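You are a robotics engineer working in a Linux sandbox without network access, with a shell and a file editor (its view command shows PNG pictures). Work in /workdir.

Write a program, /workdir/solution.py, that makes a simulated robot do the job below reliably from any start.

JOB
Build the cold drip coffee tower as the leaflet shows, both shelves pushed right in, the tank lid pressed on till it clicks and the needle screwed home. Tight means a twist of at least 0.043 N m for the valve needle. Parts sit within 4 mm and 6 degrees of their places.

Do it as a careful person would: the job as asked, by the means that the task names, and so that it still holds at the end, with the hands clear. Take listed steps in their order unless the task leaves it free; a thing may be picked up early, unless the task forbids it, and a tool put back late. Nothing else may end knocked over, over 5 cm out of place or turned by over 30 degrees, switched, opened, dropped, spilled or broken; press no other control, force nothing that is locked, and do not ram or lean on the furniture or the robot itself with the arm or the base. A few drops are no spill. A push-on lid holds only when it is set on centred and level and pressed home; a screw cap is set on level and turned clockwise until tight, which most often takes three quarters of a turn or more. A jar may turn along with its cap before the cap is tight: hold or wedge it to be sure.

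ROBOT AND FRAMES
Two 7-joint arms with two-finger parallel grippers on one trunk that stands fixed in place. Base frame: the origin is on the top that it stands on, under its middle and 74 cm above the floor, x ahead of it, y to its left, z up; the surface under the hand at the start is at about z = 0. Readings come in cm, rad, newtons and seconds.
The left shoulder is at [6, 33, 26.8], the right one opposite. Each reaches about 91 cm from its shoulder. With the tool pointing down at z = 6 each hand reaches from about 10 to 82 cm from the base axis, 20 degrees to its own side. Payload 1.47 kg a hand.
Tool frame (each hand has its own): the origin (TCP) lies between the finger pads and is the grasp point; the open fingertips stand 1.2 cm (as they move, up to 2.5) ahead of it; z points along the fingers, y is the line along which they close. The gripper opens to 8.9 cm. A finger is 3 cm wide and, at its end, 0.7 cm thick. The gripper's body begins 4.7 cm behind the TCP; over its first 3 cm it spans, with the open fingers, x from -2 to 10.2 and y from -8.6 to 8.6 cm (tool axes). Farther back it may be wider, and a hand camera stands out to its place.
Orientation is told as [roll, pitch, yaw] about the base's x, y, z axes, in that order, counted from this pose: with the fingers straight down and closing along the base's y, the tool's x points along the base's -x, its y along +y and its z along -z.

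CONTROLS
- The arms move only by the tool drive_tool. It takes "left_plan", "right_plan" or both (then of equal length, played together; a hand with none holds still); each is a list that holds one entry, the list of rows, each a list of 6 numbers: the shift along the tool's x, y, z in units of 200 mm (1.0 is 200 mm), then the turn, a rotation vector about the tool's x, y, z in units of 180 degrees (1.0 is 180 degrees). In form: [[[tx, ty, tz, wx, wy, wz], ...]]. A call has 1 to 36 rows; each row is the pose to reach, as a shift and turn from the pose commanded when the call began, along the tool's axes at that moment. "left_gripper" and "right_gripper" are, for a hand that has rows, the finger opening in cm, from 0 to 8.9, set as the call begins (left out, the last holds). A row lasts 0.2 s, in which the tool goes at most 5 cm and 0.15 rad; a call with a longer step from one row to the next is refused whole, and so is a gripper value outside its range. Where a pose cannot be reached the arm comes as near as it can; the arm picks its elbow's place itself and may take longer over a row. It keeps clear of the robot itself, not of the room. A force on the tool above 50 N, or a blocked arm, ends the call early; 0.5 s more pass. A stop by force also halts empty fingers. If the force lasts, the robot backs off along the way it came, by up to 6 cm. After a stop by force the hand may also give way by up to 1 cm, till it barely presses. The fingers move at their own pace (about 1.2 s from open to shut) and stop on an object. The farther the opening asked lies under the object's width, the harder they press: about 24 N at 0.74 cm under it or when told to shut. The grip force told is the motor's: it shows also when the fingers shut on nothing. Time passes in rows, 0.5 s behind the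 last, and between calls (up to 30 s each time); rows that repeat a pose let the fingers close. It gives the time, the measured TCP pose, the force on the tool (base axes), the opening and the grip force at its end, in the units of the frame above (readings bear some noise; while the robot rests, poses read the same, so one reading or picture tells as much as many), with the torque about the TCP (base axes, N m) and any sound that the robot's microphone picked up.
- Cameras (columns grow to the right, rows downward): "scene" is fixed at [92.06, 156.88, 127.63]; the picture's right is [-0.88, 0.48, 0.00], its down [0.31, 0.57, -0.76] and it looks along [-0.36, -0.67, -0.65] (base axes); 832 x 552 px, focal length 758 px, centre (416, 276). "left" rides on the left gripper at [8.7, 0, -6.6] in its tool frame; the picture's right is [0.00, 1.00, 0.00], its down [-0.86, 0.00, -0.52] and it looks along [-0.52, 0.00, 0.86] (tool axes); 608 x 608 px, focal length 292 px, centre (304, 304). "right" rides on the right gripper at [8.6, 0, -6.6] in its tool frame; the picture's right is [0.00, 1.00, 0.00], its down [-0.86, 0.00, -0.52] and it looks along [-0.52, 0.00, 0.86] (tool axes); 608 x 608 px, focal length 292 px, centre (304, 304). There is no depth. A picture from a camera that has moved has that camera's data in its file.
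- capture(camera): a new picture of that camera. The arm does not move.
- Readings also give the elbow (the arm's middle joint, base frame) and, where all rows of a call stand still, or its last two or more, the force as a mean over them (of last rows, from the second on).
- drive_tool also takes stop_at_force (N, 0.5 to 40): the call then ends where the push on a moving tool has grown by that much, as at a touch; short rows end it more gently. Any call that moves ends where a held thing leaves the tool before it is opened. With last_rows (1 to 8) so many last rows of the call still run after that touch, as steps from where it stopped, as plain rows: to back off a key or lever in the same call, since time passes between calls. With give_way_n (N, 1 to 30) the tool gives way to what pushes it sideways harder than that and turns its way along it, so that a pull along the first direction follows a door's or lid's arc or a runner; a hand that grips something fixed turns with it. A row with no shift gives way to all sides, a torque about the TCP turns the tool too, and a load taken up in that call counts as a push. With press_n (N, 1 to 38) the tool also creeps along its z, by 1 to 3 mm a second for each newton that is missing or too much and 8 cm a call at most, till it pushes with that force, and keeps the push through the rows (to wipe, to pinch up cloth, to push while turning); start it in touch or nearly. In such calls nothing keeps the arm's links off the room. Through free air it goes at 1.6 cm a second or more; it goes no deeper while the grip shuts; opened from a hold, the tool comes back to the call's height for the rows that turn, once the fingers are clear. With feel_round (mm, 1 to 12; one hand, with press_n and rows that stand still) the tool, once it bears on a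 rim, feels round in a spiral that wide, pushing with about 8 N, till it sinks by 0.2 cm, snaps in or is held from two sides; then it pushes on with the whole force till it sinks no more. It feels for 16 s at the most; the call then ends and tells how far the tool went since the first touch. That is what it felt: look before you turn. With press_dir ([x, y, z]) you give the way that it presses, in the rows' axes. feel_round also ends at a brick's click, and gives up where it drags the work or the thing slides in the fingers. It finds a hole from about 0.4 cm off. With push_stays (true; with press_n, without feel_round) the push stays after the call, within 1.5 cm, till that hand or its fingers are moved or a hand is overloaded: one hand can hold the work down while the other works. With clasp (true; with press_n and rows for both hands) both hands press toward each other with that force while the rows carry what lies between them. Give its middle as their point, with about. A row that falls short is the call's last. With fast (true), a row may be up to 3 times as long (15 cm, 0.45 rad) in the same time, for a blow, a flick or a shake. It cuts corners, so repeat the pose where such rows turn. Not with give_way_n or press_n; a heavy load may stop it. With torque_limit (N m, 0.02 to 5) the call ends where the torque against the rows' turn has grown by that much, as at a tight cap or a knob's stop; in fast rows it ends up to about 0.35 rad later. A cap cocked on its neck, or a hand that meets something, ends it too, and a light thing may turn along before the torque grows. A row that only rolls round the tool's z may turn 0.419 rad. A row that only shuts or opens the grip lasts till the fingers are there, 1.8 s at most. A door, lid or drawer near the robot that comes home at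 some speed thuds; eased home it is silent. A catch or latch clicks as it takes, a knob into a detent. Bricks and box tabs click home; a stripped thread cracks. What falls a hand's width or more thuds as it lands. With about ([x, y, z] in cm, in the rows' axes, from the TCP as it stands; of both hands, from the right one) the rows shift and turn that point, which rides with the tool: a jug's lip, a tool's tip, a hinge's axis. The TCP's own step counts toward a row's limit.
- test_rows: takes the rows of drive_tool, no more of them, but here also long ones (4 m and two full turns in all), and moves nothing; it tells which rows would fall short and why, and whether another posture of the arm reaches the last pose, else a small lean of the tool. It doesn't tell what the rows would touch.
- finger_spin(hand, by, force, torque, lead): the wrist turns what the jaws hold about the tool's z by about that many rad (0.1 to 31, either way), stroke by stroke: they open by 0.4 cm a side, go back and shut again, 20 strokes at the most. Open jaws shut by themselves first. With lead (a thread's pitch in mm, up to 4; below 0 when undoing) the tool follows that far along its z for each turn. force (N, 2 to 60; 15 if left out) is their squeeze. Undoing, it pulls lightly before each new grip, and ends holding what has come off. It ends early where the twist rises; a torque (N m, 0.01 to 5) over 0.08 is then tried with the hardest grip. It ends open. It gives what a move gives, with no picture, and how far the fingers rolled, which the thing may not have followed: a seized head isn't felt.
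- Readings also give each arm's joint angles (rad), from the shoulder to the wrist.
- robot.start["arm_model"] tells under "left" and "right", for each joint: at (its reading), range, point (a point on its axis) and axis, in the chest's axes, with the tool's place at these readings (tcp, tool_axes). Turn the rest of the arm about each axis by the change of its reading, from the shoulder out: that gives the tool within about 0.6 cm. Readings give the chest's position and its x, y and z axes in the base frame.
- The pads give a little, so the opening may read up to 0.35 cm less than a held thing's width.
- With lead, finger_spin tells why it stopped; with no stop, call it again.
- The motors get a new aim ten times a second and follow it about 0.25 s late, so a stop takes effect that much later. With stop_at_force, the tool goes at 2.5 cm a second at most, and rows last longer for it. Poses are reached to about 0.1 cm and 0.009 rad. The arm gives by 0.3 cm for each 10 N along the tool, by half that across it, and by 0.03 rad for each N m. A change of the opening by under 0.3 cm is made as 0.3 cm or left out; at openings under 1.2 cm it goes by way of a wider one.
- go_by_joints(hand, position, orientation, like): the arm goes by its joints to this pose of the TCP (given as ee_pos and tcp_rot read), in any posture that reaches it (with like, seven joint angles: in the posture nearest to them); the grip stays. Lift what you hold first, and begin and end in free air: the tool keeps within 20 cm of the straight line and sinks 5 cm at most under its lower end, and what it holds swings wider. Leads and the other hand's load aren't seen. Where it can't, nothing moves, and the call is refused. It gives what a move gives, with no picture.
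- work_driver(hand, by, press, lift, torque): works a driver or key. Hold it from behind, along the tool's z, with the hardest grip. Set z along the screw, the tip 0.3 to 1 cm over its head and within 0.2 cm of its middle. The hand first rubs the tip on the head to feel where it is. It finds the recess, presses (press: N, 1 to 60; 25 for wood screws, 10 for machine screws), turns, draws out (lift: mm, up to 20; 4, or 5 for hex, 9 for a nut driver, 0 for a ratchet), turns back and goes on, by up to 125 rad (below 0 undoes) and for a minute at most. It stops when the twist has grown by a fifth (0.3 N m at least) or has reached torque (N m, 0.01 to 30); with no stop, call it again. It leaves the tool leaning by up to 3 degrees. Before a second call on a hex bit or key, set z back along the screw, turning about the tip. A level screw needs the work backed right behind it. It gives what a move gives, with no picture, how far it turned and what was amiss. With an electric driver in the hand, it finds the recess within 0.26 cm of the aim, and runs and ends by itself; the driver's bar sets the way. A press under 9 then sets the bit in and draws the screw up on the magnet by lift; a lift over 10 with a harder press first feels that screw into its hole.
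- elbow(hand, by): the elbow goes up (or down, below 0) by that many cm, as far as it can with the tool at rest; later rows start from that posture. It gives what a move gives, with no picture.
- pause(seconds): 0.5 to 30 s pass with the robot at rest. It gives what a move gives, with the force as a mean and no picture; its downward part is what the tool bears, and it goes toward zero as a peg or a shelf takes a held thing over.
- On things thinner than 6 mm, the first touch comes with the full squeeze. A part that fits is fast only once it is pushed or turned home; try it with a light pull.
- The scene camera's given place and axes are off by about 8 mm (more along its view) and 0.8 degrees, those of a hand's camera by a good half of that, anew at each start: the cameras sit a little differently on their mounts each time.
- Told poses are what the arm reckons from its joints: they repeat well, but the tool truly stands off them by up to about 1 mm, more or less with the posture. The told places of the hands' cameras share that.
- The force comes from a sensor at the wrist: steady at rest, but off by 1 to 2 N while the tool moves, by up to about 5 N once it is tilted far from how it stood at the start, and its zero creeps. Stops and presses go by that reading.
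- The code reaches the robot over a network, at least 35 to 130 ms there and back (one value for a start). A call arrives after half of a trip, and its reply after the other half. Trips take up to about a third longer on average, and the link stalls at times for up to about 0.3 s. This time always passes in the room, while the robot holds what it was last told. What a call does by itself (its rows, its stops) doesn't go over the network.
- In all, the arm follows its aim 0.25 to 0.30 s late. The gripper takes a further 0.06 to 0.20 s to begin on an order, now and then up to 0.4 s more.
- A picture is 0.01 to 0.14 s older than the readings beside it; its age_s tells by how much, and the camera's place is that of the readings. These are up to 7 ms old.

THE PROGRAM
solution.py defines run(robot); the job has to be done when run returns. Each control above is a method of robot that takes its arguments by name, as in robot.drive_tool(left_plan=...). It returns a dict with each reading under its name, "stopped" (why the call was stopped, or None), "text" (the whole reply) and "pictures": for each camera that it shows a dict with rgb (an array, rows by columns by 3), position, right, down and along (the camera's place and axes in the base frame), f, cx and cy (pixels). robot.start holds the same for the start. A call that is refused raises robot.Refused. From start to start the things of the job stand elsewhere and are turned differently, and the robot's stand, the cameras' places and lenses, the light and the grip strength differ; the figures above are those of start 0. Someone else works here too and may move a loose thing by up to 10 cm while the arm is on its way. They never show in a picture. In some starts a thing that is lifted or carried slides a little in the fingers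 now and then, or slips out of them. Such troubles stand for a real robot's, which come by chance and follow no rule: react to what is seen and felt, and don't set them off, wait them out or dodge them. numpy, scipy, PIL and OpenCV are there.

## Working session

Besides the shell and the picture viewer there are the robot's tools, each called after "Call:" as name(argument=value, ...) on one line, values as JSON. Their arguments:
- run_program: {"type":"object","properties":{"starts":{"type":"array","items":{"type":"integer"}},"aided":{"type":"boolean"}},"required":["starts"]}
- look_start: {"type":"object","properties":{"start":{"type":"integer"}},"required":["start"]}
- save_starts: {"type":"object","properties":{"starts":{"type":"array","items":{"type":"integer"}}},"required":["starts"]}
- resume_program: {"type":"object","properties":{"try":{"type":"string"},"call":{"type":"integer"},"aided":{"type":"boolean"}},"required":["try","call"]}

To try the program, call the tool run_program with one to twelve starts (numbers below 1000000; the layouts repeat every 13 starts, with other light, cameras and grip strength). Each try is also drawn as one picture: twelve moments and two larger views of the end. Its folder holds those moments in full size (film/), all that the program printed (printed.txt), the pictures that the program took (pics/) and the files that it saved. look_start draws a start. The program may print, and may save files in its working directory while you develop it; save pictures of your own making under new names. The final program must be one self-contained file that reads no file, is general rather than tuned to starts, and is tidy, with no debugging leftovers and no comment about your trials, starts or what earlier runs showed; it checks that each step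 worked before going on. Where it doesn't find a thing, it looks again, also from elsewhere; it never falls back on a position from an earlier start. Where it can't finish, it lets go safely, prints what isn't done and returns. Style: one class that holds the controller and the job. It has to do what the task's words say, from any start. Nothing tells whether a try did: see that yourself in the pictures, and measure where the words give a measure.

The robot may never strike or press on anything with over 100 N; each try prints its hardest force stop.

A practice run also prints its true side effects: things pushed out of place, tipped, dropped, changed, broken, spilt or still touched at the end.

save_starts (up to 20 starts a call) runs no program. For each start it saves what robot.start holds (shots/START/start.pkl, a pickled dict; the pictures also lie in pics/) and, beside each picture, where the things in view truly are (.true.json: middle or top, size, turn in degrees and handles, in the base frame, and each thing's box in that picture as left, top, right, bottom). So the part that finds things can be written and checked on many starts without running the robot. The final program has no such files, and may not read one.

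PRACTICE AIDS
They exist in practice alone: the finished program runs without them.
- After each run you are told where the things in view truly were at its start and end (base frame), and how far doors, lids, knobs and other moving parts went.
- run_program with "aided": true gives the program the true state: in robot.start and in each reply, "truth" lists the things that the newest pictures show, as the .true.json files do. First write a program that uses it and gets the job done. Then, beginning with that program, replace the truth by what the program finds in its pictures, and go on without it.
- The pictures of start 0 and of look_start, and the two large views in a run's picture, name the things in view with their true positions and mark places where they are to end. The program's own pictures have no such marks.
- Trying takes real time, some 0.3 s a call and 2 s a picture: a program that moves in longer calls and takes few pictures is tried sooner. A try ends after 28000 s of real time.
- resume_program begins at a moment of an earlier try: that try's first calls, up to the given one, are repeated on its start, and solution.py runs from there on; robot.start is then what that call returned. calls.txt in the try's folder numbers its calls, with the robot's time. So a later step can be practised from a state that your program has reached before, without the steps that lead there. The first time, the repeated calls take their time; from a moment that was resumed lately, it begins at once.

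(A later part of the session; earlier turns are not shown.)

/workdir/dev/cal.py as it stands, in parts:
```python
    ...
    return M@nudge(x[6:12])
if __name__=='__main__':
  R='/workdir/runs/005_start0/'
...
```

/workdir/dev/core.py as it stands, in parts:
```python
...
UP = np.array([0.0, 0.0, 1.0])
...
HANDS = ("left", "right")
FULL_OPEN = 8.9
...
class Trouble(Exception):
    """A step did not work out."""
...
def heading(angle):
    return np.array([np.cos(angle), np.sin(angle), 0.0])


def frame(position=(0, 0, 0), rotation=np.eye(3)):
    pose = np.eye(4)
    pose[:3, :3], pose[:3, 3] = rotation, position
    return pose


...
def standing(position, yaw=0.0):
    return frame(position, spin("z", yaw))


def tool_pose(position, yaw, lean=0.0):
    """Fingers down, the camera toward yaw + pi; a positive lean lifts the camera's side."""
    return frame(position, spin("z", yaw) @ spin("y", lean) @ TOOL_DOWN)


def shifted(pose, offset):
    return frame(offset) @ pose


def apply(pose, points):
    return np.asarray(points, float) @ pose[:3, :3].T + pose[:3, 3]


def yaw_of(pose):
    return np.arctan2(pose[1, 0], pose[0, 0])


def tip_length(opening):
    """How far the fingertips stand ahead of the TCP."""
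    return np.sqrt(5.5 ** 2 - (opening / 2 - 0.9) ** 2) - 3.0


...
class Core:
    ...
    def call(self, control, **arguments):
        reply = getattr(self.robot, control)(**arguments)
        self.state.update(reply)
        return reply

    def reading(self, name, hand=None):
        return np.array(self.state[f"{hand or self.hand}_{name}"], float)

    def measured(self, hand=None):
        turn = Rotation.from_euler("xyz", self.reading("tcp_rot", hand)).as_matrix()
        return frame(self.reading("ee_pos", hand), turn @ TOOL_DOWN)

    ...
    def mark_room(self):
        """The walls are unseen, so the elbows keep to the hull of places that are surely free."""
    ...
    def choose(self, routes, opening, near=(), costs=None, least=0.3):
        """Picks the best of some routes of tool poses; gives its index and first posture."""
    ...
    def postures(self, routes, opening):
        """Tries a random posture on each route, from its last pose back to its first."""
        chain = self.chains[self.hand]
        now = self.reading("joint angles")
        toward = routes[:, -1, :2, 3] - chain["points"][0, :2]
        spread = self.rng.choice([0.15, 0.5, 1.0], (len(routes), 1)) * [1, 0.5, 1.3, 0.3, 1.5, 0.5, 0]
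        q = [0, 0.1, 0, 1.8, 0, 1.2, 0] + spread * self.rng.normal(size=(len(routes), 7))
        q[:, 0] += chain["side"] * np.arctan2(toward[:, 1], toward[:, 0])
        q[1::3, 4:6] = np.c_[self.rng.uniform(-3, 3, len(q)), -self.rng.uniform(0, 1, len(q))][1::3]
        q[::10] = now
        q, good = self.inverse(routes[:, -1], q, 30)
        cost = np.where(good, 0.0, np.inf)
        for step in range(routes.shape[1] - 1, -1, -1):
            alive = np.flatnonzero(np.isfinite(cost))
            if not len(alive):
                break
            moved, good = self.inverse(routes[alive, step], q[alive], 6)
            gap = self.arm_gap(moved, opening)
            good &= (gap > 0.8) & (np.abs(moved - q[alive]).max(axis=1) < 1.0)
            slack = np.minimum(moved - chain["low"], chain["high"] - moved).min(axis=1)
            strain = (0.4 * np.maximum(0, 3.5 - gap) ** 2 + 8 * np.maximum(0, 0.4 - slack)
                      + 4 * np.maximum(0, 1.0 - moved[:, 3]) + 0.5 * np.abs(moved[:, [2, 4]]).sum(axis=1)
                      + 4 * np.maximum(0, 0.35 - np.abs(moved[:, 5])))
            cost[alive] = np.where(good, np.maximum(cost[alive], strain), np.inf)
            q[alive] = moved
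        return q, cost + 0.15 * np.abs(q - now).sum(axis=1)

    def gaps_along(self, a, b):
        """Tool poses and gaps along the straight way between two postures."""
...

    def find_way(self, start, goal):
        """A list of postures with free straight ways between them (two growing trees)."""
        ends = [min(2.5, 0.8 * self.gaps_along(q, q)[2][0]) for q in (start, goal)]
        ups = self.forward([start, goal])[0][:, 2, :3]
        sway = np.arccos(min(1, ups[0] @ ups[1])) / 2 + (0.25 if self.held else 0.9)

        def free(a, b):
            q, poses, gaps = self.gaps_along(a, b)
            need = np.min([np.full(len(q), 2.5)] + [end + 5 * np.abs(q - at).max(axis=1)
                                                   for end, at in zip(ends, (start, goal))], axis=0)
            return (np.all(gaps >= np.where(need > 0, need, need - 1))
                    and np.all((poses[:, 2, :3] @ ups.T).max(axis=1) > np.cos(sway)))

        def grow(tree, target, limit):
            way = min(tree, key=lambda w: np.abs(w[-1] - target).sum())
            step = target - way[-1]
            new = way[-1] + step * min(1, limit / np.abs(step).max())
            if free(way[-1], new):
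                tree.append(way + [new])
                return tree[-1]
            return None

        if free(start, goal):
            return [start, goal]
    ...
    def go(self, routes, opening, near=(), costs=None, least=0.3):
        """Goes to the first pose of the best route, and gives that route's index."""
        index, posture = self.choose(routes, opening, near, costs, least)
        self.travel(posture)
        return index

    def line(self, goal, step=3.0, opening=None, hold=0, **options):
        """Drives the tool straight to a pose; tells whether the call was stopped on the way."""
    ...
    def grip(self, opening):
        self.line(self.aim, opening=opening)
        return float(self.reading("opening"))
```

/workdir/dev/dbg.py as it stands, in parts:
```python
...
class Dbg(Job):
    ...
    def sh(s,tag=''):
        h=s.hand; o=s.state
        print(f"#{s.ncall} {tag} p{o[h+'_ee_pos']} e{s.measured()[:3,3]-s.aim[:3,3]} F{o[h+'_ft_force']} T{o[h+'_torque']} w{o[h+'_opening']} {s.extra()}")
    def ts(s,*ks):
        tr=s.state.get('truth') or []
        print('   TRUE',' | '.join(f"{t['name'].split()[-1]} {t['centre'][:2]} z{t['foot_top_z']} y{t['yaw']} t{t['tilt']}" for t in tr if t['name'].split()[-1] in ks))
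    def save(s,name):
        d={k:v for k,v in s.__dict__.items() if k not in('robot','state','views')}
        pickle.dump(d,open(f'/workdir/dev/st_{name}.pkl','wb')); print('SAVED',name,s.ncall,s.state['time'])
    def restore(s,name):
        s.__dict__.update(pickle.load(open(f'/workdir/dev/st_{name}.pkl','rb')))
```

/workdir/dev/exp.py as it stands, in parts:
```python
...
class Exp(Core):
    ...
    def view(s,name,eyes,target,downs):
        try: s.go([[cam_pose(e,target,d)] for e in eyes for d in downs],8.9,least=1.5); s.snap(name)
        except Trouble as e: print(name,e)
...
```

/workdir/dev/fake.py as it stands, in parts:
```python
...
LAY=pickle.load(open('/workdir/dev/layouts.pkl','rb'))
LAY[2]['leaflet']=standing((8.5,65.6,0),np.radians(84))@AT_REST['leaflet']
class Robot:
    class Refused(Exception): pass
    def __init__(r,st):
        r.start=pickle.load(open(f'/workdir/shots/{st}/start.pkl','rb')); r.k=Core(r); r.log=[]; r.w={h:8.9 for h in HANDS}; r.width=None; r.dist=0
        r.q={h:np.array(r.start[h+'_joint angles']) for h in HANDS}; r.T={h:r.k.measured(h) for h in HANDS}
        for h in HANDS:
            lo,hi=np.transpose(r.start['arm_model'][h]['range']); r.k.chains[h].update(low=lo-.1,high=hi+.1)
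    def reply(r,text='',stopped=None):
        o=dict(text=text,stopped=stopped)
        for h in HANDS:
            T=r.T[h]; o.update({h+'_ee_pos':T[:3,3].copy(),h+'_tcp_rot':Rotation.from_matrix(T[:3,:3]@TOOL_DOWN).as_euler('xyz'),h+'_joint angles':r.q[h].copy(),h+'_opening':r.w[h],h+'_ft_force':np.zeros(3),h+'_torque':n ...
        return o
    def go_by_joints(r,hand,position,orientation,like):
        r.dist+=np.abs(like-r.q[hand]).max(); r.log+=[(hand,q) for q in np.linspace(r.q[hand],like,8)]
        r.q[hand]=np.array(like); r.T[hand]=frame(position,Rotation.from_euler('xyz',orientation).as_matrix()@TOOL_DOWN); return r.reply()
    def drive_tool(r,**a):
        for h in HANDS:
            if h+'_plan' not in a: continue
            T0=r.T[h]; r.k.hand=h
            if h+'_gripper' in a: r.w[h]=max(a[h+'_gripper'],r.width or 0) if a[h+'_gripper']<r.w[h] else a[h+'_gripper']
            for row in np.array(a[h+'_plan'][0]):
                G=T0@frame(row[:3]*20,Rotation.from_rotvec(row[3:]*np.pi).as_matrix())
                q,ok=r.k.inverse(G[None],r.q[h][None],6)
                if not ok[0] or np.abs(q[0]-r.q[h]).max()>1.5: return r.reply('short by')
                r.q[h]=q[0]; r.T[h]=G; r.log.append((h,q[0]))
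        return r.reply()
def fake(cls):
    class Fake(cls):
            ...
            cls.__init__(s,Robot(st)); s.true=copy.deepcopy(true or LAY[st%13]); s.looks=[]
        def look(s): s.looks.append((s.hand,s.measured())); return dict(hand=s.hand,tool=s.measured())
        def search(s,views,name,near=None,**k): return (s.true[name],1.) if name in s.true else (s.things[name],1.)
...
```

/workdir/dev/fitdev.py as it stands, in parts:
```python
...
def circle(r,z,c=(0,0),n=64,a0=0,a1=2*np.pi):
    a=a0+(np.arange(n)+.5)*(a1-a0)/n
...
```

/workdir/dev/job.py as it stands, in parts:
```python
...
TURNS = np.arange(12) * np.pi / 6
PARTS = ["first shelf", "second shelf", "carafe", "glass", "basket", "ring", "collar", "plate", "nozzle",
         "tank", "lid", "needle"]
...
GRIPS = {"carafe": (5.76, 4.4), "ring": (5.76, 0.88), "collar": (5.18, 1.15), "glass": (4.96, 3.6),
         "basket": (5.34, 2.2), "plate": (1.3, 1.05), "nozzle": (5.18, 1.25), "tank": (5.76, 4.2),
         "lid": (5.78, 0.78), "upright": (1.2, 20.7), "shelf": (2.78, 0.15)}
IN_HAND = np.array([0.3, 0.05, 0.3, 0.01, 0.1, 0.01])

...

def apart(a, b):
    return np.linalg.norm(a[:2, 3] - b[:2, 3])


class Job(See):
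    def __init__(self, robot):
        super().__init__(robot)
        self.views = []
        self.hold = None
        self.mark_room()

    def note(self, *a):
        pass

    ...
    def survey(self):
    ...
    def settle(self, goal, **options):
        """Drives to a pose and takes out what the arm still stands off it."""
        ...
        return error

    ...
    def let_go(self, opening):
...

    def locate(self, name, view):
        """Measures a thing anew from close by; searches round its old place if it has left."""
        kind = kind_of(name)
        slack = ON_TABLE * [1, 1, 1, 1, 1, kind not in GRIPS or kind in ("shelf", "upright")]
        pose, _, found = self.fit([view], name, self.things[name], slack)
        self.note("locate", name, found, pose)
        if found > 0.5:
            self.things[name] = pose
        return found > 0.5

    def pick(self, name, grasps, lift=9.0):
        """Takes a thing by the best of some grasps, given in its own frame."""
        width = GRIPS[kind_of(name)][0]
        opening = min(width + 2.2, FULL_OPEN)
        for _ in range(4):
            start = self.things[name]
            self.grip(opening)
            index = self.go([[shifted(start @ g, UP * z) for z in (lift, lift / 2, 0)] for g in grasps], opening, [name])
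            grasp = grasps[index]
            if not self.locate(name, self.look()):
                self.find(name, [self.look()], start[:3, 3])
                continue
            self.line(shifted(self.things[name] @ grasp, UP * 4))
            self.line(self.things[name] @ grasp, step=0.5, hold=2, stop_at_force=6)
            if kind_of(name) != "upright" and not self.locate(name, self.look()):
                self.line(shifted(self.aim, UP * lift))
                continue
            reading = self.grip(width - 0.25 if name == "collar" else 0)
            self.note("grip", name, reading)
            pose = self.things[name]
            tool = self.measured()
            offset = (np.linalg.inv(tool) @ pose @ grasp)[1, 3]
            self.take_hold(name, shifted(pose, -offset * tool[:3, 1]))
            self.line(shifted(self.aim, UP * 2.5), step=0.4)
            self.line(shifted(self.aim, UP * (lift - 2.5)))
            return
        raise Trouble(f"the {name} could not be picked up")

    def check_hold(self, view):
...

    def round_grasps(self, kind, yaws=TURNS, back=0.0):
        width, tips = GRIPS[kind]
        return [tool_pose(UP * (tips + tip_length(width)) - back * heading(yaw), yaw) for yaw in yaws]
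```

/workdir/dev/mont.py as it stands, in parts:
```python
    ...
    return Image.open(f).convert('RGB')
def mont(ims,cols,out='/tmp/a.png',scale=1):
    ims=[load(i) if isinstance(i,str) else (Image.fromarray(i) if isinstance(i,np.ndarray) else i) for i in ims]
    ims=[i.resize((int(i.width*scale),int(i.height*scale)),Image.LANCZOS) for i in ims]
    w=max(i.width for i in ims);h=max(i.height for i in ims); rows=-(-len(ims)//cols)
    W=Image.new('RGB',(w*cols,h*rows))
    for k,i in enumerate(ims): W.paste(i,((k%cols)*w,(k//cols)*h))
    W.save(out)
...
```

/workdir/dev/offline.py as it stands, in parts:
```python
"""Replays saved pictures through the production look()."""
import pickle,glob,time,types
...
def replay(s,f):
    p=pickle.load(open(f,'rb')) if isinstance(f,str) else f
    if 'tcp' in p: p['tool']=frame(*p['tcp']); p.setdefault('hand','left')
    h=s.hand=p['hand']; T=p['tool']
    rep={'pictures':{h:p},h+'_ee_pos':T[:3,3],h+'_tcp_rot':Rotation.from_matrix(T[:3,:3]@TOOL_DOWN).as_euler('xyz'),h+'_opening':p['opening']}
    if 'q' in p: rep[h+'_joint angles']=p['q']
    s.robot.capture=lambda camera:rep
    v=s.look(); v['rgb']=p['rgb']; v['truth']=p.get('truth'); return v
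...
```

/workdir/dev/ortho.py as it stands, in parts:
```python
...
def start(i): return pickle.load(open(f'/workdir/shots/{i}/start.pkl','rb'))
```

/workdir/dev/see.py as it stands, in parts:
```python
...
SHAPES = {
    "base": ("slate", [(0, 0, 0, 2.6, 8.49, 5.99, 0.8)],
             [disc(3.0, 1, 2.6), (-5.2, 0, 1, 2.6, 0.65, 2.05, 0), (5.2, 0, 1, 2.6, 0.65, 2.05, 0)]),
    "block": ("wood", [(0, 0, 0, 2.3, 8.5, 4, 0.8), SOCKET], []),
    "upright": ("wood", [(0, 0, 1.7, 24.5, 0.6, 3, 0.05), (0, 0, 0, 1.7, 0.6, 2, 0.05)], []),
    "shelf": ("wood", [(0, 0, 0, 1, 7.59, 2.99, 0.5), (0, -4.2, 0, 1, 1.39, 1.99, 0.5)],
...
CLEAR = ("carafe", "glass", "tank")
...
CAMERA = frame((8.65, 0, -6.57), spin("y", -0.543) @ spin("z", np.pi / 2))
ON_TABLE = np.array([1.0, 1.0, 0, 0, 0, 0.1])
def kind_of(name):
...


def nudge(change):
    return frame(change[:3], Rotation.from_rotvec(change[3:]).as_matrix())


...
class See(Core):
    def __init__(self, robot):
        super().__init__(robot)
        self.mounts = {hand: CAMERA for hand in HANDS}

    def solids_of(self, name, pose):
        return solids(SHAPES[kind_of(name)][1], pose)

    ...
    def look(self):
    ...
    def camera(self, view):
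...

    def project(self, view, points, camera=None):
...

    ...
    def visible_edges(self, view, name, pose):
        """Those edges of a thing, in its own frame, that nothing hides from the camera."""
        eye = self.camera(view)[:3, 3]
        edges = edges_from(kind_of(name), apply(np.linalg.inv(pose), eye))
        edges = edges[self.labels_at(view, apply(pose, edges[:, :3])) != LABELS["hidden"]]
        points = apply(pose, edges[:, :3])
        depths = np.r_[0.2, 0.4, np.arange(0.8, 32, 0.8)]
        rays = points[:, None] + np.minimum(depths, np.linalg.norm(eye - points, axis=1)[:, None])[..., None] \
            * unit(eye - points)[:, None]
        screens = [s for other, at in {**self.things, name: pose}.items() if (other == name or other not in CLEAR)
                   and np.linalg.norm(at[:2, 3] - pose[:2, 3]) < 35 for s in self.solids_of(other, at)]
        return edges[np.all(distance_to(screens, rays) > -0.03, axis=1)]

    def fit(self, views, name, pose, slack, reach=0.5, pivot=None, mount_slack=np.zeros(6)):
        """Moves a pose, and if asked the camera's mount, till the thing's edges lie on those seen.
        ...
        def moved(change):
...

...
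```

```bash
cd /workdir/dev && python3 - <<'E'
s=open('see.py').read()
s=s.replace("""        screens = [s for other, at in {**self.things, name: pose}.items() if (other == name or other not in CLEAR)
                   and np.linalg.norm(at[:2, 3] - pose[:2, 3]) < 35 for s in self.solids_of(other, at)]
""","""        things = {other: at for other, at in self.things.items() if other not in CLEAR and apart(at, pose) < 35}
        if self.held:
            things[self.held] = view["tool"] @ self.hold
        screens = [s for other, at in {**things, name: pose}.items() for s in self.solids_of(other, at)]
""")
s=s.replace("""def nudge(change):""","""def apart(a, b):
    return np.linalg.norm(a[:2, 3] - b[:2, 3])


def nudge(change):""")
s=s.replace("""        self.mounts = {hand: CAMERA for hand in HANDS}
""","""        self.mounts = {hand: CAMERA for hand in HANDS}
        self.hold = None
""")
open('see.py','w').write(s)
s=open('job.py').read()
s=s.replace("""def apart(a, b):
    return np.linalg.norm(a[:2, 3] - b[:2, 3])


""","")
s=s.replace("""IN_HAND =""","""# What each round part sits on, how deep it goes in there.
SEATS = {"carafe": ("base", 0.6), "ring": ("carafe", 0.8), "collar": ("lower shelf", 0.8), "glass": ("collar", 1.6),
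         "basket": ("glass", 3.0), "plate": ("basket", 0.6), "nozzle": ("upper shelf", 1.15), "tank": ("nozzle", 1.1),
         "lid": ("tank", 0.7)}
IN_HAND =""")
s+='''
    def line_up(self, places, support, depth, costs=None):
        """Goes to look at the support and the held thing together; gives the index of the place chosen."""
        opening, routes = float(self.reading("opening")), []
        top = max([pose[2, 3] + height_of(name) for name, pose in self.things.items()
                   if name != "leaflet" and apart(pose, places[0]) < 7])
        for place in places:
            goal = place @ np.linalg.inv(self.hold)
            above = shifted(goal, UP * (top + 3 - place[2, 3]))
            back = -6 * heading(yaw_of(goal))
            routes.append([shifted(above, back), above, shifted(goal, UP * (depth + 1)), goal])
        index = self.go(routes, opening, [support], costs, least=-5)
        return index, routes[index]
'''
s=s.replace("""class Job(See):""","""def height_of(name):
    return max(slab[3] for slab in SHAPES[kind_of(name)][1])


class Job(See):""")
open('job.py','w').write(s)
E
cat > /workdir/solution.py <<'E'
import sys
sys.path.insert(0,'/workdir/dev')
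from dbg import *
def run(robot):
    s=Dbg(robot); t=time.process_time()
    s.survey(); print('cpu',time.process_time()-t)
    s.save('survey')
    s.pick('carafe',s.round_grasps('carafe')); s.sh('lifted')
    s.check_hold(s.look()); s.ts('carafe','base')
    s.save('carafe')
E
```

```text
(no output)
```

Call:
run_program(starts=[10], aided=true)

```text
start 10: the program ran to its end; ended at 98 s after 49 calls; force stops 0; side effects: tower carafe is still touched; picture: runs/015_start10/film.png
truly, at the start (base frame, cm): slate base middle [30.2, 25.6, 1.3], turned 163.0 degrees; slotted upright middle [20.9, -2.8, 12.8], turned 71.0 degrees; slotted shelf middle [54.2, 7.5, 0.5], turned 108.0 degrees; slotted upright middle [22.7, 2.4, 12.8], turned 71.0 degrees; slotted shelf middle [39.8, -11.2, 0.5], turned -159.0 degrees; coffee carafe middle [36.0, 41.5, 3.6], turned 146.0 degrees; funnel ring middle [40.8, 6.1, 0.9], turned 56.0 degrees; rubber collar middle [56.2, 24.7, 0.9], turned -144.0 degrees; brew glass middle [25.3, 56.2, 3.1], turned 130.0 degrees; coffee basket middle [49.8, 39.8, 2.0], turned -130.0 degrees; shower plate middle [27.0, 66.9, 1.2], turned 50.0 degrees; drip nozzle middle [41.1, 52.1, 1.2], turned 157.0 degrees; water tank middle [36.3, 64.3, 3.6], turned 109.0 degrees; tank lid middle [53.2, 55.4, 0.8], turned 116.0 degrees; valve needle middle [44.1, 24.5, 0.8], turned -35.0 degrees; parts block middle [22.7, 2.4, 2.3], turned 71.0 degrees
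truly, at the end (base frame, cm): slate base middle [30.2, 25.6, 1.3], turned 163.0 degrees; slotted upright middle [20.9, -2.8, 12.8], turned 71.0 degrees; slotted shelf middle [54.2, 7.5, 0.5], turned 108.0 degrees; slotted upright middle [22.7, 2.4, 12.8], turned 71.0 degrees; slotted shelf middle [39.8, -11.2, 0.5], turned -159.0 degrees; coffee carafe middle [35.9, 41.4, 12.6], turned 146.0 degrees; funnel ring middle [40.8, 6.1, 0.9], turned 56.0 degrees; rubber collar middle [56.2, 24.7, 0.9], turned -144.0 degrees; brew glass middle [25.3, 56.2, 3.1], turned 130.0 degrees; coffee basket middle [49.8, 39.8, 2.0], turned -130.0 degrees; shower plate middle [27.0, 66.9, 1.2], turned 50.0 degrees; drip nozzle middle [41.1, 52.1, 1.2], turned 157.0 degrees; water tank middle [36.3, 64.3, 3.6], turned 109.0 degrees; tank lid middle [53.2, 55.4, 0.8], turned 116.0 degrees; valve needle middle [44.1, 24.5, 0.8], turned -35.0 degrees; leaflet middle [1.9, 62.9, 13.3], turned 87.0 degrees
#8 search base 0.99 [30.32 25.35 0.00 y-17.2 t0.0]
#8 search rack 0.55 [22.77 2.62 0.00 y70.2 t0.0]
GO from [ 1.17 -0.2   0.    1.69  0.12  1.81 -2.48] plan [ 0.6   0.02 -0.    1.51  0.17  1.49 -0.98] got [ 0.79  0.02 -0.19  1.51  0.17  1.5  -0.98] None
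#28 calibrated 0.96 [30.18 25.60 0.00 y-16.8 t0.0] [ 9.08 -0.07 -7.14]
#28 search rack 0.80 [22.66 2.39 0.00 y70.5 t0.0]
#28 search leaflet 0.31 [2.31 69.29 13.25 y88.0 t54.0]
#28 search first shelf 0.92 [40.34 -12.77 0.00 y-159.3 t0.0]
#28 search second shelf 0.91 [52.63 6.91 0.00 y108.1 t0.0]
#28 search carafe 0.81 [35.97 41.55 0.00 y0.0 t0.0]
#28 search glass 0.75 [25.31 56.20 0.00 y0.0 t0.0]
#28 search basket 0.88 [49.81 39.75 0.00 y0.0 t0.0]
#28 search ring 0.93 [40.75 6.04 0.00 y0.0 t0.0]
#28 search collar 0.91 [56.18 24.69 0.00 y0.0 t0.0]
#28 search plate 0.93 [27.03 66.97 0.00 y0.0 t0.0]
#28 search nozzle 0.91 [41.10 52.05 0.00 y0.0 t0.0]
#28 search tank 0.51 [36.38 64.32 0.00 y0.0 t0.0]
#28 search lid 0.96 [53.27 55.38 0.00 y0.0 t0.0]
#28 search needle 0.74 [44.00 20.21 0.21 y-91.0 t81.9]
#39 calibrated 0.95 [30.19 25.61 0.00 y-16.8 t0.0] [ 8.93 -0.03 -7.23]
cpu 24.788750964000002
SAVED survey 39 81.3
#42 locate carafe 0.90 [35.89 41.48 0.00 y0.0 t0.0]
#45 locate carafe 0.78 [36.04 41.49 0.00 y0.0 t0.0]
#46 grip carafe 5.75
#48 lifted p[35.83, 41.47, 15.61] e[-0.06 -0.01  0.08] F[-0.1, -0.2, -0.9] T[0.04, -0.01, 0.02] w5.75 
#49 hold loose carafe 0.76 [ 0.05  0.   -0.02] [ 0.05 -0.62 -0.  ]
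#49 hold tight carafe 0.83 [-0.01  0.   -0.  ] [ 0. -0. -0.]
   TRUE base [30.2, 25.6] z[0.0, 2.6] y163.0 t0 | carafe [35.9, 41.4] z[9.0, 16.3] y146.0 t0
SAVED carafe 49 97.9
```

```bash
cd /workdir/dev && cat offline.py && cat > ov.py <<'E'
"""ov.py run call[:name,name[:zoom]] ... -> /tmp/a.png ; overlays of the program's own belief"""
import sys,glob; sys.path.insert(0,'/workdir/dev')
from offline import *
from job import *
def load(run,call):
    d=sorted(glob.glob(f'/workdir/runs/{int(run):03d}_*'))[0] if '_' not in str(run) else glob.glob(f'/workdir/runs/*{run}')[0]
    return pickle.load(open(f'{d}/v{int(call):03d}.pkl','rb'))
class R:
    class Refused(Exception): pass
    def __init__(r): r.start=pickle.load(open('/workdir/shots/0/start.pkl','rb'))
    def capture(r,camera):
        p=r.p; T=p['tool']
        return {'pictures':{camera:p},camera+'_ee_pos':T[:3,3],camera+'_tcp_rot':Rotation.from_matrix(T[:3,:3]@TOOL_DOWN).as_euler('xyz'),camera+'_opening':p['opening'],camera+'_joint angles':p['q']}
def setup(p,s=None):
    s=s or Job(R()); s.robot.p=p; s.hand=p['hand']; s.things=dict(p['things']); s.held=p['held']; s.hold=p['hold']; s.mounts[s.hand]=p['mount']
    return s,s.look()
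def crop(s,v,p,items,size=500,pad=14,dots=True):
    pts=[s.project(v,apply(T,s.visible_edges(v,n,T)[:,:3])) for n,T in items]
    allp=np.vstack(pts+[np.zeros((0,2))])
    if len(allp): c=(allp.min(0)+allp.max(0))/2; h=np.ptp(allp,axis=0).max()/2+pad
    else: c=np.array([304,304]); h=304
    z=size/2/h; M=np.array([[z,0,size/2-z*c[0]],[0,z,size/2-z*c[1]]])
    im=cv2.warpAffine(np.ascontiguousarray(p['rgb']),M,(size,size),flags=cv2.INTER_CUBIC)
    if dots:
        for q,col in zip(pts,[(255,0,0),(0,255,0),(255,0,255),(0,255,255)]*4):
            for x,y in q@M[:,:2].T+M[:,2]: cv2.circle(im,(int(round(x*16)),int(round(y*16))),14,col,-1,cv2.LINE_AA,4)
    return im
def sheet(ims,cols=3,fn='/tmp/a.png'):
    cols=min(cols,len(ims)); ims=ims+[np.zeros_like(ims[0])]*(-len(ims)%cols)
    cv2.imwrite(fn,np.vstack([np.hstack(ims[i:i+cols]) for i in range(0,len(ims),cols)])[...,::-1])
if __name__=='__main__':
    ims=[]
    for a in sys.argv[2:]:
        c,*r=a.split(':'); p=load(sys.argv[1],c); s,v=setup(p); names=r[0].replace('_',' ').split(',') if r else []
        ims.append(crop(s,v,p,[(n,v['tool']@s.hold if n==s.held else s.things[n]) for n in names],dots=len(r)<2))
    sheet(ims)
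E
python3 ov.py 15 42:carafe 45:carafe 49:carafe
```

```text
"""Replays saved pictures through the production look()."""
import pickle,glob,time,types
from see import *
from mont import mont
np.set_printoptions(precision=2,suppress=True,linewidth=200)
def bot(st=0,cls=See):
    r=types.SimpleNamespace(start=pickle.load(open(f'/workdir/shots/{st}/start.pkl','rb')),Refused=ValueError); return cls(r)
def replay(s,f):
    p=pickle.load(open(f,'rb')) if isinstance(f,str) else f
    if 'tcp' in p: p['tool']=frame(*p['tcp']); p.setdefault('hand','left')
    h=s.hand=p['hand']; T=p['tool']
    rep={'pictures':{h:p},h+'_ee_pos':T[:3,3],h+'_tcp_rot':Rotation.from_matrix(T[:3,:3]@TOOL_DOWN).as_euler('xyz'),h+'_opening':p['opening']}
    if 'q' in p: rep[h+'_joint angles']=p['q']
    s.robot.capture=lambda camera:rep
    v=s.look(); v['rgb']=p['rgb']; v['truth']=p.get('truth'); return v
def truths(vs):
    out={}
    for v in vs:
        for t in v['truth'] if isinstance(v,dict) else v:
            L=out.setdefault(t['name'].split()[-1],[])
            T=standing([*t['centre'][:2],t['foot_top_z'][0]],np.radians(t['yaw']))
            if 'shelf' in t['name']: T=T@frame((0,1.6,0))
            if not any(np.linalg.norm(T[:2,3]-U[:2,3])<1 for U in L): L.append(T)
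    return out
def draw(s,v,items,size=500,pad=15,crop=True):
    P=[]
    for name,pose in items:
        E=s.visible_edges(v,name,pose)
        if not len(E): continue
        at=s.project(v,apply(pose,E[:,:3])); n=unit(s.project(v,apply(pose,E[:,:3]+.01*E[:,3:]))-at)[:,::-1]*[-1,1]
        o,g=find_edges(v['lab'],at,n,1.5); P.append(np.c_[at,(np.abs(o)<.9)&(g>1.2)])
    P=np.vstack(P) if P else np.array([[0,0,0],[607,607,0.]])
    lo=np.clip(P[:,:2].min(0)-pad,0,607).astype(int) if crop else np.zeros(2,int); hi=np.clip(P[:,:2].max(0)+pad,0,607).astype(int) if crop else np.full(2,608); z=size/max(hi-lo)
    im=cv2.resize(v['rgb'][lo[1]:hi[1],lo[0]:hi[0]],None,fx=z,fy=z,interpolation=cv2.INTER_CUBIC)
    for x,y,g in P: cv2.circle(im,tuple(((np.array([x,y])-lo+.5)*z*16-8).astype(int).tolist()),12,(0,255,0) if g else (255,0,0),-1,cv2.LINE_AA,4)
    return im
```

View /tmp/a.png

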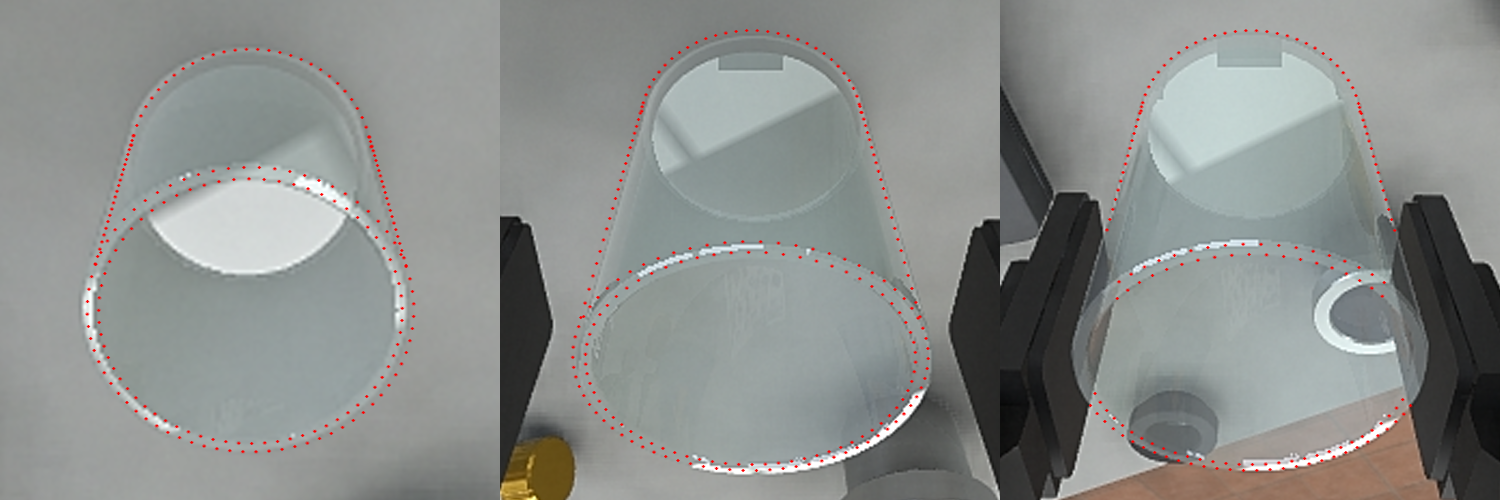

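```bash
cd /workdir/dev && cat >> job.py <<'E'

    def lower(self, goal, depth):
        """Lowers the held thing into its place, feeling round for the way in."""
        error = self.settle(shifted(goal, UP * (depth + 0.35)))
        for k in range(14):
            aside = 0.11 * np.sqrt(k) * heading(2.4 * k)
            self.line(shifted(error @ goal, aside + UP * (depth + 0.35)), step=0.5)
            self.line(shifted(error @ goal, aside - 0.4 * UP), step=0.1, stop_at_force=3)
            high = self.measured()[2, 3] - goal[2, 3]
            self.note("lowered", k, high, self.reading("ft_force"), self.reading("torque"))
            if high < min(0.3, depth / 2):
                return True
            self.line(shifted(error @ goal, aside + UP * (depth + 0.35)), step=0.5)
        return False

    def seat_of(self, name):
        support, depth = SEATS[name]
        return shifted(standing(self.things[support][:3, 3]), UP * (height_of(support) - depth))

    def stack(self, name):
        support, depth = SEATS[name]
        yaws = np.arange(12) * np.pi / 6
        if "first upright" not in self.things or name in ("carafe", "ring", "tank", "lid"):
            pass
        else:
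            yaws = yaw_of(self.things["base"]) + np.array([0, np.pi])
        own = yaw_of(self.measured() @ self.hold) - yaw_of(self.measured()) + np.pi
        index, route = self.line_up([self.seat_of(name) @ standing((0, 0, 0), own + yaw) for yaw in yaws], support, depth)
        view = self.look()
        self.check_hold(view)
        before = self.things[support]
        pose, _, found = self.fit([view], support, before, ON_TABLE * [0.2, 0.2, 1, 1, 1, 0], 0.3)
        self.note("support", support, found, pose[:3, 3] - before[:3, 3])
        self.things[support] = pose
        goal = shifted(route[-1], self.seat_of(name)[:3, 3] - (route[-1] @ self.hold)[:3, 3])
        self.line(shifted(goal, UP * (route[1][2, 3] - goal[2, 3])))
        self.lower(goal, depth)
        self.let_go(min(GRIPS[name][0] + 1.2, FULL_OPEN))
        self.line(route[1])
        self.line(route[0])
        before = self.things[name]
        pose, _, found = self.fit([self.look()], name, before, [0.3, 0.3, 0.3, 0.05, 0.05, 0], 0.3)
        self.note("placed", name, found, before, pose[:3, 3] - before[:3, 3], pose)
E
cat > /workdir/solution.py <<'E'
import sys
sys.path.insert(0,'/workdir/dev')
from dbg import *
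def run(robot):
    s=Dbg(robot); s.restore('carafe')
    SEATS['carafe']=('base',1.6)
    s.stack('carafe'); s.ts('carafe','base')
E
```

```text
(no output)
```

Call:
resume_program(try="015_start10", call=49, aided=true)

```text
start 10: the program crashed; ended at 98 s after 0 calls; force stops 0; side effects: tower carafe is still touched; picture: runs/016_start10/film.png
truly, at the start (base frame, cm): slate base middle [30.2, 25.6, 1.3], turned 163.0 degrees; slotted upright middle [20.9, -2.8, 12.8], turned 71.0 degrees; slotted shelf middle [54.2, 7.5, 0.5], turned 108.0 degrees; slotted upright middle [22.7, 2.4, 12.8], turned 71.0 degrees; slotted shelf middle [39.8, -11.2, 0.5], turned -159.0 degrees; coffee carafe middle [36.0, 41.5, 3.6], turned 146.0 degrees; funnel ring middle [40.8, 6.1, 0.9], turned 56.0 degrees; rubber collar middle [56.2, 24.7, 0.9], turned -144.0 degrees; brew glass middle [25.3, 56.2, 3.1], turned 130.0 degrees; coffee basket middle [49.8, 39.8, 2.0], turned -130.0 degrees; shower plate middle [27.0, 66.9, 1.2], turned 50.0 degrees; drip nozzle middle [41.1, 52.1, 1.2], turned 157.0 degrees; water tank middle [36.3, 64.3, 3.6], turned 109.0 degrees; tank lid middle [53.2, 55.4, 0.8], turned 116.0 degrees; valve needle middle [44.1, 24.5, 0.8], turned -35.0 degrees; parts block middle [22.7, 2.4, 2.3], turned 71.0 degrees
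truly, at the end (base frame, cm): slate base middle [30.2, 25.6, 1.3], turned 163.0 degrees; slotted upright middle [20.9, -2.8, 12.8], turned 71.0 degrees; slotted shelf middle [54.2, 7.5, 0.5], turned 108.0 degrees; slotted upright middle [22.7, 2.4, 12.8], turned 71.0 degrees; slotted shelf middle [39.8, -11.2, 0.5], turned -159.0 degrees; coffee carafe middle [35.9, 41.4, 12.6], turned 146.0 degrees; funnel ring middle [40.8, 6.1, 0.9], turned 56.0 degrees; rubber collar middle [56.2, 24.7, 0.9], turned -144.0 degrees; brew glass middle [25.3, 56.2, 3.1], turned 130.0 degrees; coffee basket middle [49.8, 39.8, 2.0], turned -130.0 degrees; shower plate middle [27.0, 66.9, 1.2], turned 50.0 degrees; drip nozzle middle [41.1, 52.1, 1.2], turned 157.0 degrees; water tank middle [36.3, 64.3, 3.6], turned 109.0 degrees; tank lid middle [53.2, 55.4, 0.8], turned 116.0 degrees; valve needle middle [44.1, 24.5, 0.8], turned -35.0 degrees; leaflet middle [1.9, 62.9, 13.3], turned 87.0 degrees
Traceback (most recent call last):
  File "solution.py", line 7, in run
    s.stack('carafe'); s.ts('carafe','base')
    ~~~~~~~^^^^^^^^^^
  File "/workdir/dev/job.py", line 217, in stack
    index, route = self.line_up([self.seat_of(name) @ standing((0, 0, 0), own + yaw) for yaw in yaws], support, depth)
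                   ~~~~~~~~~~~~^^^^^^^^^^^^^^^^^^^^^^^^^^^^^^^^^^^^^^^^^^^^^^^^^^^^^^^^^^^^^^^^^^^^^^^^^^^^^^^^^^^^^^^
  File "/workdir/dev/job.py", line 188, in line_up
    index = self.go(routes, opening, [support], costs, least=-5)
  File "/workdir/dev/core.py", line 357, in go
    self.travel(posture)
    ~~~~~~~~~~~^^^^^^^^^
  File "/workdir/dev/core.py", line 334, in travel
    way = self.find_way(self.reading("joint angles"), goal)
  File "/workdir/dev/core.py", line 328, in find_way
    raise Trouble("no free way there")
core.Trouble: no free way there
```

```bash
cd /workdir/dev && cat > /tmp/k2.py <<'E'
import sys; sys.path.insert(0,'/workdir/dev')
from fake import *
s=fake(Job)(10); s.__dict__.update(pickle.load(open('/workdir/dev/st_carafe.pkl','rb')))
p=pickle.load(open('/workdir/runs/015_start10/v049.pkl','rb')); r=s.robot
r.q['left']=p['q']; r.T['left']=p['tool']; r.w['left']=5.75
p2=pickle.load(open('/workdir/runs/015_start10/v008.pkl','rb'))
r.q['right']=np.array([0.6,0.02,0,1.5,0.17,1.5,-0.98]); s.state.update(r.reply())
fw=s.find_way
def f(a,b):
    print(a,b,[s.gaps_along(q,q)[2] for q in(a,b)]); q,P,g=s.gaps_along(a,b); print(g,P[:,2,2]); return fw(a,b)
s.find_way=f
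SEATS['carafe']=('base',1.6)
s.stack('carafe')
E
python3 /tmp/k2.py 2>&1 | tail -22
```

```text
 8.35 8.45 8.56 8.68 8.79 8.91 9.02 9.14 9.26 9.38 8.92 8.1  7.36 6.73 6.25 5.69 5.04 4.55 4.12 3.74 3.41 3.13 2.92 2.77 2.68 2.66 2.71] [-1.   -1.   -1.   -0.99 -0.98 -0.97 -0.96 -0.95 -0.93 -0.92 -0.9  -0.89 -0.87 -0.85 -0.83 -0.81 -0.79 -0.77 -0.75 -0.73 -0.72 -0.7  -0.68 -0.67 -0.65 -0.64 -0.63 -0.62 -0.61 -0.61 -0.6  -0.6  -0.6
 -0.6  -0.6  -0.6  -0.61 -0.62 -0.62 -0.63 -0.65 -0.66 -0.67 -0.69 -0.7  -0.72 -0.74 -0.76 -0.78 -0.8  -0.82 -0.83 -0.85 -0.87 -0.89 -0.91 -0.92 -0.94 -0.95 -0.96 -0.97 -0.98 -0.99 -1.   -1.   -1.  ]
Traceback (most recent call last):
  File "/tmp/k2.py", line 13, in <module>
    s.stack('carafe')
    ~~~~~~~^^^^^^^^^^
  File "/workdir/dev/job.py", line 217, in stack
    index, route = self.line_up([self.seat_of(name) @ standing((0, 0, 0), own + yaw) for yaw in yaws], support, depth)
                   ~~~~~~~~~~~~^^^^^^^^^^^^^^^^^^^^^^^^^^^^^^^^^^^^^^^^^^^^^^^^^^^^^^^^^^^^^^^^^^^^^^^^^^^^^^^^^^^^^^^
  File "/workdir/dev/job.py", line 188, in line_up
    index = self.go(routes, opening, [support], costs, least=-5)
  File "/workdir/dev/core.py", line 357, in go
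    self.travel(posture)
    ~~~~~~~~~~~^^^^^^^^^
  File "/workdir/dev/core.py", line 334, in travel
    way = self.find_way(self.reading("joint angles"), goal)
  File "/tmp/k2.py", line 10, in f
    print(a,b,[s.gaps_along(q,q)[2] for q in(a,b)]); q,P,g=s.gaps_along(a,b); print(g,P[:,2,2]); return fw(a,b)
                                                                                                        ~~^^^^^
  File "/workdir/dev/core.py", line 328, in find_way
    raise Trouble("no free way there")
core.Trouble: no free way there
```

```bash
cd /workdir/dev && python3 /tmp/k2.py 2>&1 | head -1 | cut -c1-200
```

```text
[-0.29 -0.46  0.02  2.7   0.01  0.9   2.33] [-1.26 -0.51  1.06  2.62 -2.56 -0.88  1.45] [array([4.51, 4.51]), array([2.71, 2.71])]
```

```bash
cd /workdir/dev && python3 - <<'E'
s=open('core.py').read()
s=s.replace("""                      + 4 * np.maximum(0, 0.35 - np.abs(moved[:, 5])))""","""                      + 4 * np.maximum(0, 0.35 - np.abs(moved[:, 5])) + 2 * (moved[:, 5] < 0))""")
s=s.replace("""        return q, cost + 0.15 * np.abs(q - now).sum(axis=1)""","""        return q, cost + 0.15 * np.abs(q - now).sum(axis=1) + 3 * bool(self.held) * (q[:, 5] * now[5] < 0)""")
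s=s.replace("""    def find_way(self, start, goal):
        \"\"\"A list of postures with free straight ways between them (two growing trees).\"\"\"""","""    def find_way(self, start, goal, sway):
        \"\"\"Postures with free straight ways between them, on which the tool tilts by `sway` at most.\"\"\"""")
s=s.replace("""        sway = np.arccos(min(1, ups[0] @ ups[1])) / 2 + (0.25 if self.held else 0.9)
""","""        sway += np.arccos(min(1, ups[0] @ ups[1])) / 2
""")
s=s.replace("""        raise Trouble("no free way there")

""","""        return None

""")
s=s.replace("""        way = self.find_way(self.reading("joint angles"), goal)
""","""        now = self.reading("joint angles")
        way = self.find_way(now, goal, 0.25 if self.held else 0.9) or self.find_way(now, goal, 1.2)
        if not way:
            raise Trouble("no free way leads there")
""")
open('core.py','w').write(s)
s=open('job.py').read()
s=s.replace('"first shelf", "second shelf"','"lower shelf", "upper shelf"')
s=s[:s.index("    def round_grasps(")]
s=s.replace("""        self.hold = None
        self.mark_room()""","""        self.built = ["base"]
        self.mark_room()""")
s=s.replace('''"shelf": (2.78, 0.15)}''','''"shelf": (2.78, 0.28), "needle": (2.36, 0)}
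UPRIGHTS = {"first upright": 5.2, "second upright": -5.2}
SHELVES = {"lower shelf": 10.67, "upper shelf": 22.17}''')
s=s.replace('''"carafe": ("base", 0.6)''','''"carafe": ("base", 1.6)''')
s=s.replace("    def pick(self, name, grasps, lift=9.0):\n        \"\"\"Takes a thing by the best of some grasps, given in its own frame.\"\"\"\n",
"    def pick(self, name, lift=9.0):\n        grasps, costs = zip(*grasps_of(kind_of(name)))\n")
s=s.replace("for g in grasps], opening, [name])","for g in grasps], opening, [name], costs)")
s=s.replace("kind not in GRIPS or kind in (\"shelf\", \"upright\")","kind not in SEATS")
s=s.replace("""        pose, _, found = self.fit([view], name, self.things[name], slack)
""","""        pose, _, found = self.fit([view], name, self.things[name], slack)
""")
s=s.replace("""class Job(See):""","""def grasps_of(kind):
    \"\"\"Tool poses in a part's own frame, each with its cost.\"\"\"
    width, tips = GRIPS[kind]
    back = frame((0, 0, -tip_length(width)))
    if kind == "upright":
        return [(tool_pose(UP * tips, yaw) @ back, 0) for yaw in (np.pi / 2, -np.pi / 2)]
    if kind == "shelf":
        return [(tool_pose((0, -5.2, tips + 0.5 * (lean - 0.1)), np.pi / 2, -lean) @ back, 10 * lean) for lean in (0.1, 0.3, 0.5)]
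    if kind == "needle":
        return [(tool_pose(UP * 7.75, np.pi, -angle) @ back @ frame((0.5, 0, deep)), cost)
                for angle, deep, cost in ((0.55, 0.48, 1), (0.8, 0.6, 0), (1.05, 0.76, 1), (1.3, 0.95, 2), (1.55, 0.8, 4))]
    offset = frame((0.6 * (kind == "collar"), 0, 0))
    return [(tool_pose(UP * tips, yaw, lean) @ back @ offset, 25 * lean) for lean in (0, 0.2, 0.4) for yaw in TURNS]


class Job(See):""")
s+='''    def line_up(self, places, depth, back=6.0):
        """Goes to where the held thing and its support are seen together; gives the route to the best place."""
        top = max(self.things[name][2, 3] + height_of(name) for name in self.built)
        routes = []
        for place in places:
            goal = place @ np.linalg.inv(self.hold)
            above = shifted(goal, UP * (top + 3 - place[2, 3]))
            routes.append([shifted(above, -back * heading(yaw_of(goal))), above, shifted(goal, UP * depth), goal])
        near = [name for name in self.built if name not in UPRIGHTS]
        return routes[self.go(routes, float(self.reading("opening")), near, least=-0.5)]

    def refit(self, view, name, slack):
        before = self.things[name]
        pose, _, found = self.fit([view], name, before, slack, 0.3)
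        self.note("refit", name, found, pose[:3, 3] - before[:3, 3], pose)
        self.things[name] = pose

    def lower(self, goal, depth):
        """Lowers the held thing into its place, feeling round for the way in."""
        error = self.settle(shifted(goal, UP * (depth + 0.35)))
        for k in range(14):
            aside = 0.11 * np.sqrt(k) * heading(2.4 * k)
            self.line(shifted(error @ goal, aside + UP * (depth + 0.35)), step=0.5)
            self.line(shifted(error @ goal, aside - 0.4 * UP), step=0.1, stop_at_force=3)
            high = self.measured()[2, 3] - goal[2, 3]
            self.note("lowered", k, high, self.reading("ft_force"), self.reading("torque"))
            if high < min(0.3, depth / 2):
                return True
            self.line(shifted(error @ goal, aside + UP * (depth + 0.35)), step=0.5)
        return False

    def seat_of(self, name):
        support, depth = SEATS[name]
        return standing(self.things[support][:3, 3] + UP * (height_of(support) - depth))

    def turned_places(self, seat, yaws):
        """The held thing's poses on a seat, for each bearing of the camera."""
        own = standing((0, 0, 0), -yaw_of(np.linalg.inv(self.hold)))
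        return [seat @ standing((0, 0, 0), yaw) @ own for yaw in yaws]

    def stack(self, name):
        support, depth = SEATS[name]
        between = name in ("collar", "glass", "basket", "plate", "nozzle")
        yaws = yaw_of(self.things["base"]) + (TURNS[::6] if between else TURNS)
        route = self.line_up(self.turned_places(self.seat_of(name), yaws), depth)
        view = self.look()
        self.check_hold(view)
        self.refit(view, support, [0.15, 0.15, 0, 0, 0, 0])
        goal = shifted(route[-1], self.seat_of(name)[:3, 3] - (route[-1] @ self.hold)[:3, 3])
        self.line(shifted(goal, UP * (route[1][2, 3] - goal[2, 3])))
        self.lower(goal, depth)
        self.let_go(min(GRIPS[name][0] + 1.0, FULL_OPEN))
        self.built.append(name)
        self.line(route[1])
        self.line(route[0])
        self.refit(self.look(), name, [0.3, 0.3, 0.3, 0.05, 0.05, 0])

    def shelf_route(self, base, name, hold):
        goal = base @ frame(UP * SHELVES[name]) @ np.linalg.inv(hold)
        return [shifted(goal, -out * base[:3, 1]) for out in (9, 4.5, 0)]

    def choose_front(self):
        """The base is the same from both sides: the front is where the shelves go in with most room."""
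        sides = [self.things["base"] @ standing((0, 0, 0), yaw) for yaw in (0, np.pi)]
        hold = np.linalg.inv(grasps_of("shelf")[0][0])
        routes = [self.shelf_route(base, "upper shelf", hold) + self.shelf_route(base, "lower shelf", hold)[::-1] for base in sides]
        self.things["base"] = sides[self.choose(routes, GRIPS["shelf"][0], UPRIGHTS)[0]]

    def plant(self, name):
        slot = frame((UPRIGHTS[name], 0, 0.9))
        route = self.line_up([self.things["base"] @ slot], 1.7)
        view = self.look()
        self.check_hold(view)
        self.refit(view, "base", [0.1, 0.1, 0, 0, 0, 0.002])
        goal = self.things["base"] @ slot @ np.linalg.inv(self.hold)
        self.line(shifted(goal, UP * (route[1][2, 3] - goal[2, 3])))
        self.lower(goal, 1.7)
        self.let_go(3.0)
        self.built.append(name)
        self.line(shifted(self.aim, UP * 7))

    def slide(self, name):
        base = self.things["base"]
        self.go([self.shelf_route(base, name, self.hold)], GRIPS["shelf"][0], self.built)
        view = self.look()
        self.check_hold(view)
        for upright in UPRIGHTS:
            self.refit(view, upright, [0.05, 0.05, 0.05, 0.01, 0.01, 0.01])
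        goal = self.shelf_route(base, name, self.hold)[-1]
        error = self.settle(shifted(goal, -6.5 * base[:3, 1]))
        for _ in range(1):
            self.line(shifted(error @ goal, 0.4 * base[:3, 1]), step=0.15, stop_at_force=5)
            self.note("slid", (np.linalg.inv(base) @ self.measured() @ self.hold)[:3, 3], self.reading("ft_force") @ base[:3, :3], self.reading("torque") @ base[:3, :3])
        self.let_go(4.5)
        self.built.append(name)
        self.line(shifted(self.aim, 1.5 * UP - 5 * base[:3, 1]))
        self.refit(self.look(), name, [0.1, 0.3, 0.1, 0.03, 0.01, 0.02])

    def set_needle(self):
        seat = self.things["lid"] @ frame(UP * (1.6 - 7.0 + 1.4))
        route = self.line_up(self.turned_places(seat, TURNS), 5.6, back=0)
        view = self.look()
        self.check_hold(view)
        self.refit(view, "lid", [0.1, 0.1, 0.05, 0, 0, 0])
        self.line(route[-1])
        self.let_go(4.0)
        self.built.append("needle")
        self.line(self.aim @ frame((0, 0, -6)))

    def build(self):
        self.survey()
        self.choose_front()
        for name in ORDER:
            self.pick(name, 6 if name in UPRIGHTS else 9)
            if name in SEATS:
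                self.stack(name)
            elif name in UPRIGHTS:
                self.plant(name)
            elif name in SHELVES:
                self.slide(name)
            else:
                self.set_needle()
'''
s=s.replace("IN_HAND =",'''ORDER = ["carafe", "ring", *UPRIGHTS, "lower shelf", "collar", "glass", "basket", "plate", "upper shelf", "nozzle",
         "tank", "lid", "needle"]
IN_HAND =''')
open('job.py','w').write(s)
s=open('fake.py').read()
s=s.replace("class Robot:","for L in LAY.values() if isinstance(LAY,dict) else LAY: L['lower shelf']=L.pop('first shelf'); L['upper shelf']=L.pop('second shelf')\nclass Robot:")
s=s.replace("        def look(s)","        def grip(s,w):\n            s.robot.width=None if w>s.robot.w[s.hand] else job.GRIPS[kind_of(s.now)][0] if w==0 else None\n            return cls.grip(s,w)\n        def pick(s,name,*a,**k): s.now=name; return cls.pick(s,name,*a,**k)\n        def look(s)")
open('fake.py','w').write(s)
E
cat > /tmp/k.py <<'E'
import sys,os; sys.path.insert(0,'/workdir/dev'); os.environ['OMP_NUM_THREADS']='1'
from fake import *
import traceback
F=fake(Job)
for st in map(int,sys.argv[1:]):
    s=F(st); t=time.time(); s.now=''; odd=[]
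    tr=s.travel
    def travel(q):
        if q[5]<0 or abs(q[2])>.9 or abs(q[4])>1.2: odd.append(s.now+'*'*bool(s.held))
        tr(q)
    s.travel=travel
    try:
        s.build()
        print(st,'ok',len(s.looks),f'{time.time()-t:.0f}s dist {s.robot.dist:.0f}',odd)
    except Trouble as e: print(st,s.now,s.held,e,[f.name for f in traceback.extract_tb(e.__traceback__)[2:]],odd)
E
cat > /tmp/all.sh <<'E'
export OMP_NUM_THREADS=1 OPENBLAS_NUM_THREADS=1
python3 ${1:-/tmp/k.py} 0 1 2 3 4 5 > /tmp/k1.txt 2>&1 &  python3 ${1:-/tmp/k.py} 6 7 8 9 10 11 12 > /tmp/k2.txt 2>&1; wait; cat /tmp/k1.txt /tmp/k2.txt
E
bash /tmp/all.sh
```

```text
0  None no free posture reaches there ['choose_front', 'choose'] ['']
1 first upright first upright no free way leads there ['plant', 'line_up', 'go', 'travel', 'travel'] ['', 'carafe*', 'ring*', 'first upright*']
2 second upright second upright no free posture reaches there ['plant', 'line_up', 'go', 'choose'] []
3 first upright first upright no free way leads there ['plant', 'line_up', 'go', 'travel', 'travel'] ['', 'carafe*', 'ring*', 'first upright*']
4 first upright first upright no free posture reaches there ['plant', 'line_up', 'go', 'choose'] []
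5 collar collar no free posture reaches there ['stack', 'line_up', 'go', 'choose'] ['collar']
6  None no free posture reaches there ['choose_front', 'choose'] ['', '', '']
7 collar collar no free posture reaches there ['stack', 'line_up', 'go', 'choose'] ['collar']
8 collar collar no free posture reaches there ['stack', 'line_up', 'go', 'choose'] ['lower shelf']
9 lower shelf None no free posture reaches there ['pick', 'pick', 'go', 'choose'] ['', 'ring']
10 second upright second upright no free posture reaches there ['plant', 'line_up', 'go', 'choose'] ['']
11 collar collar no free posture reaches there ['stack', 'line_up', 'go', 'choose'] ['']
12 first upright first upright no free way leads there ['plant', 'line_up', 'go', 'travel', 'travel'] ['first upright']
```

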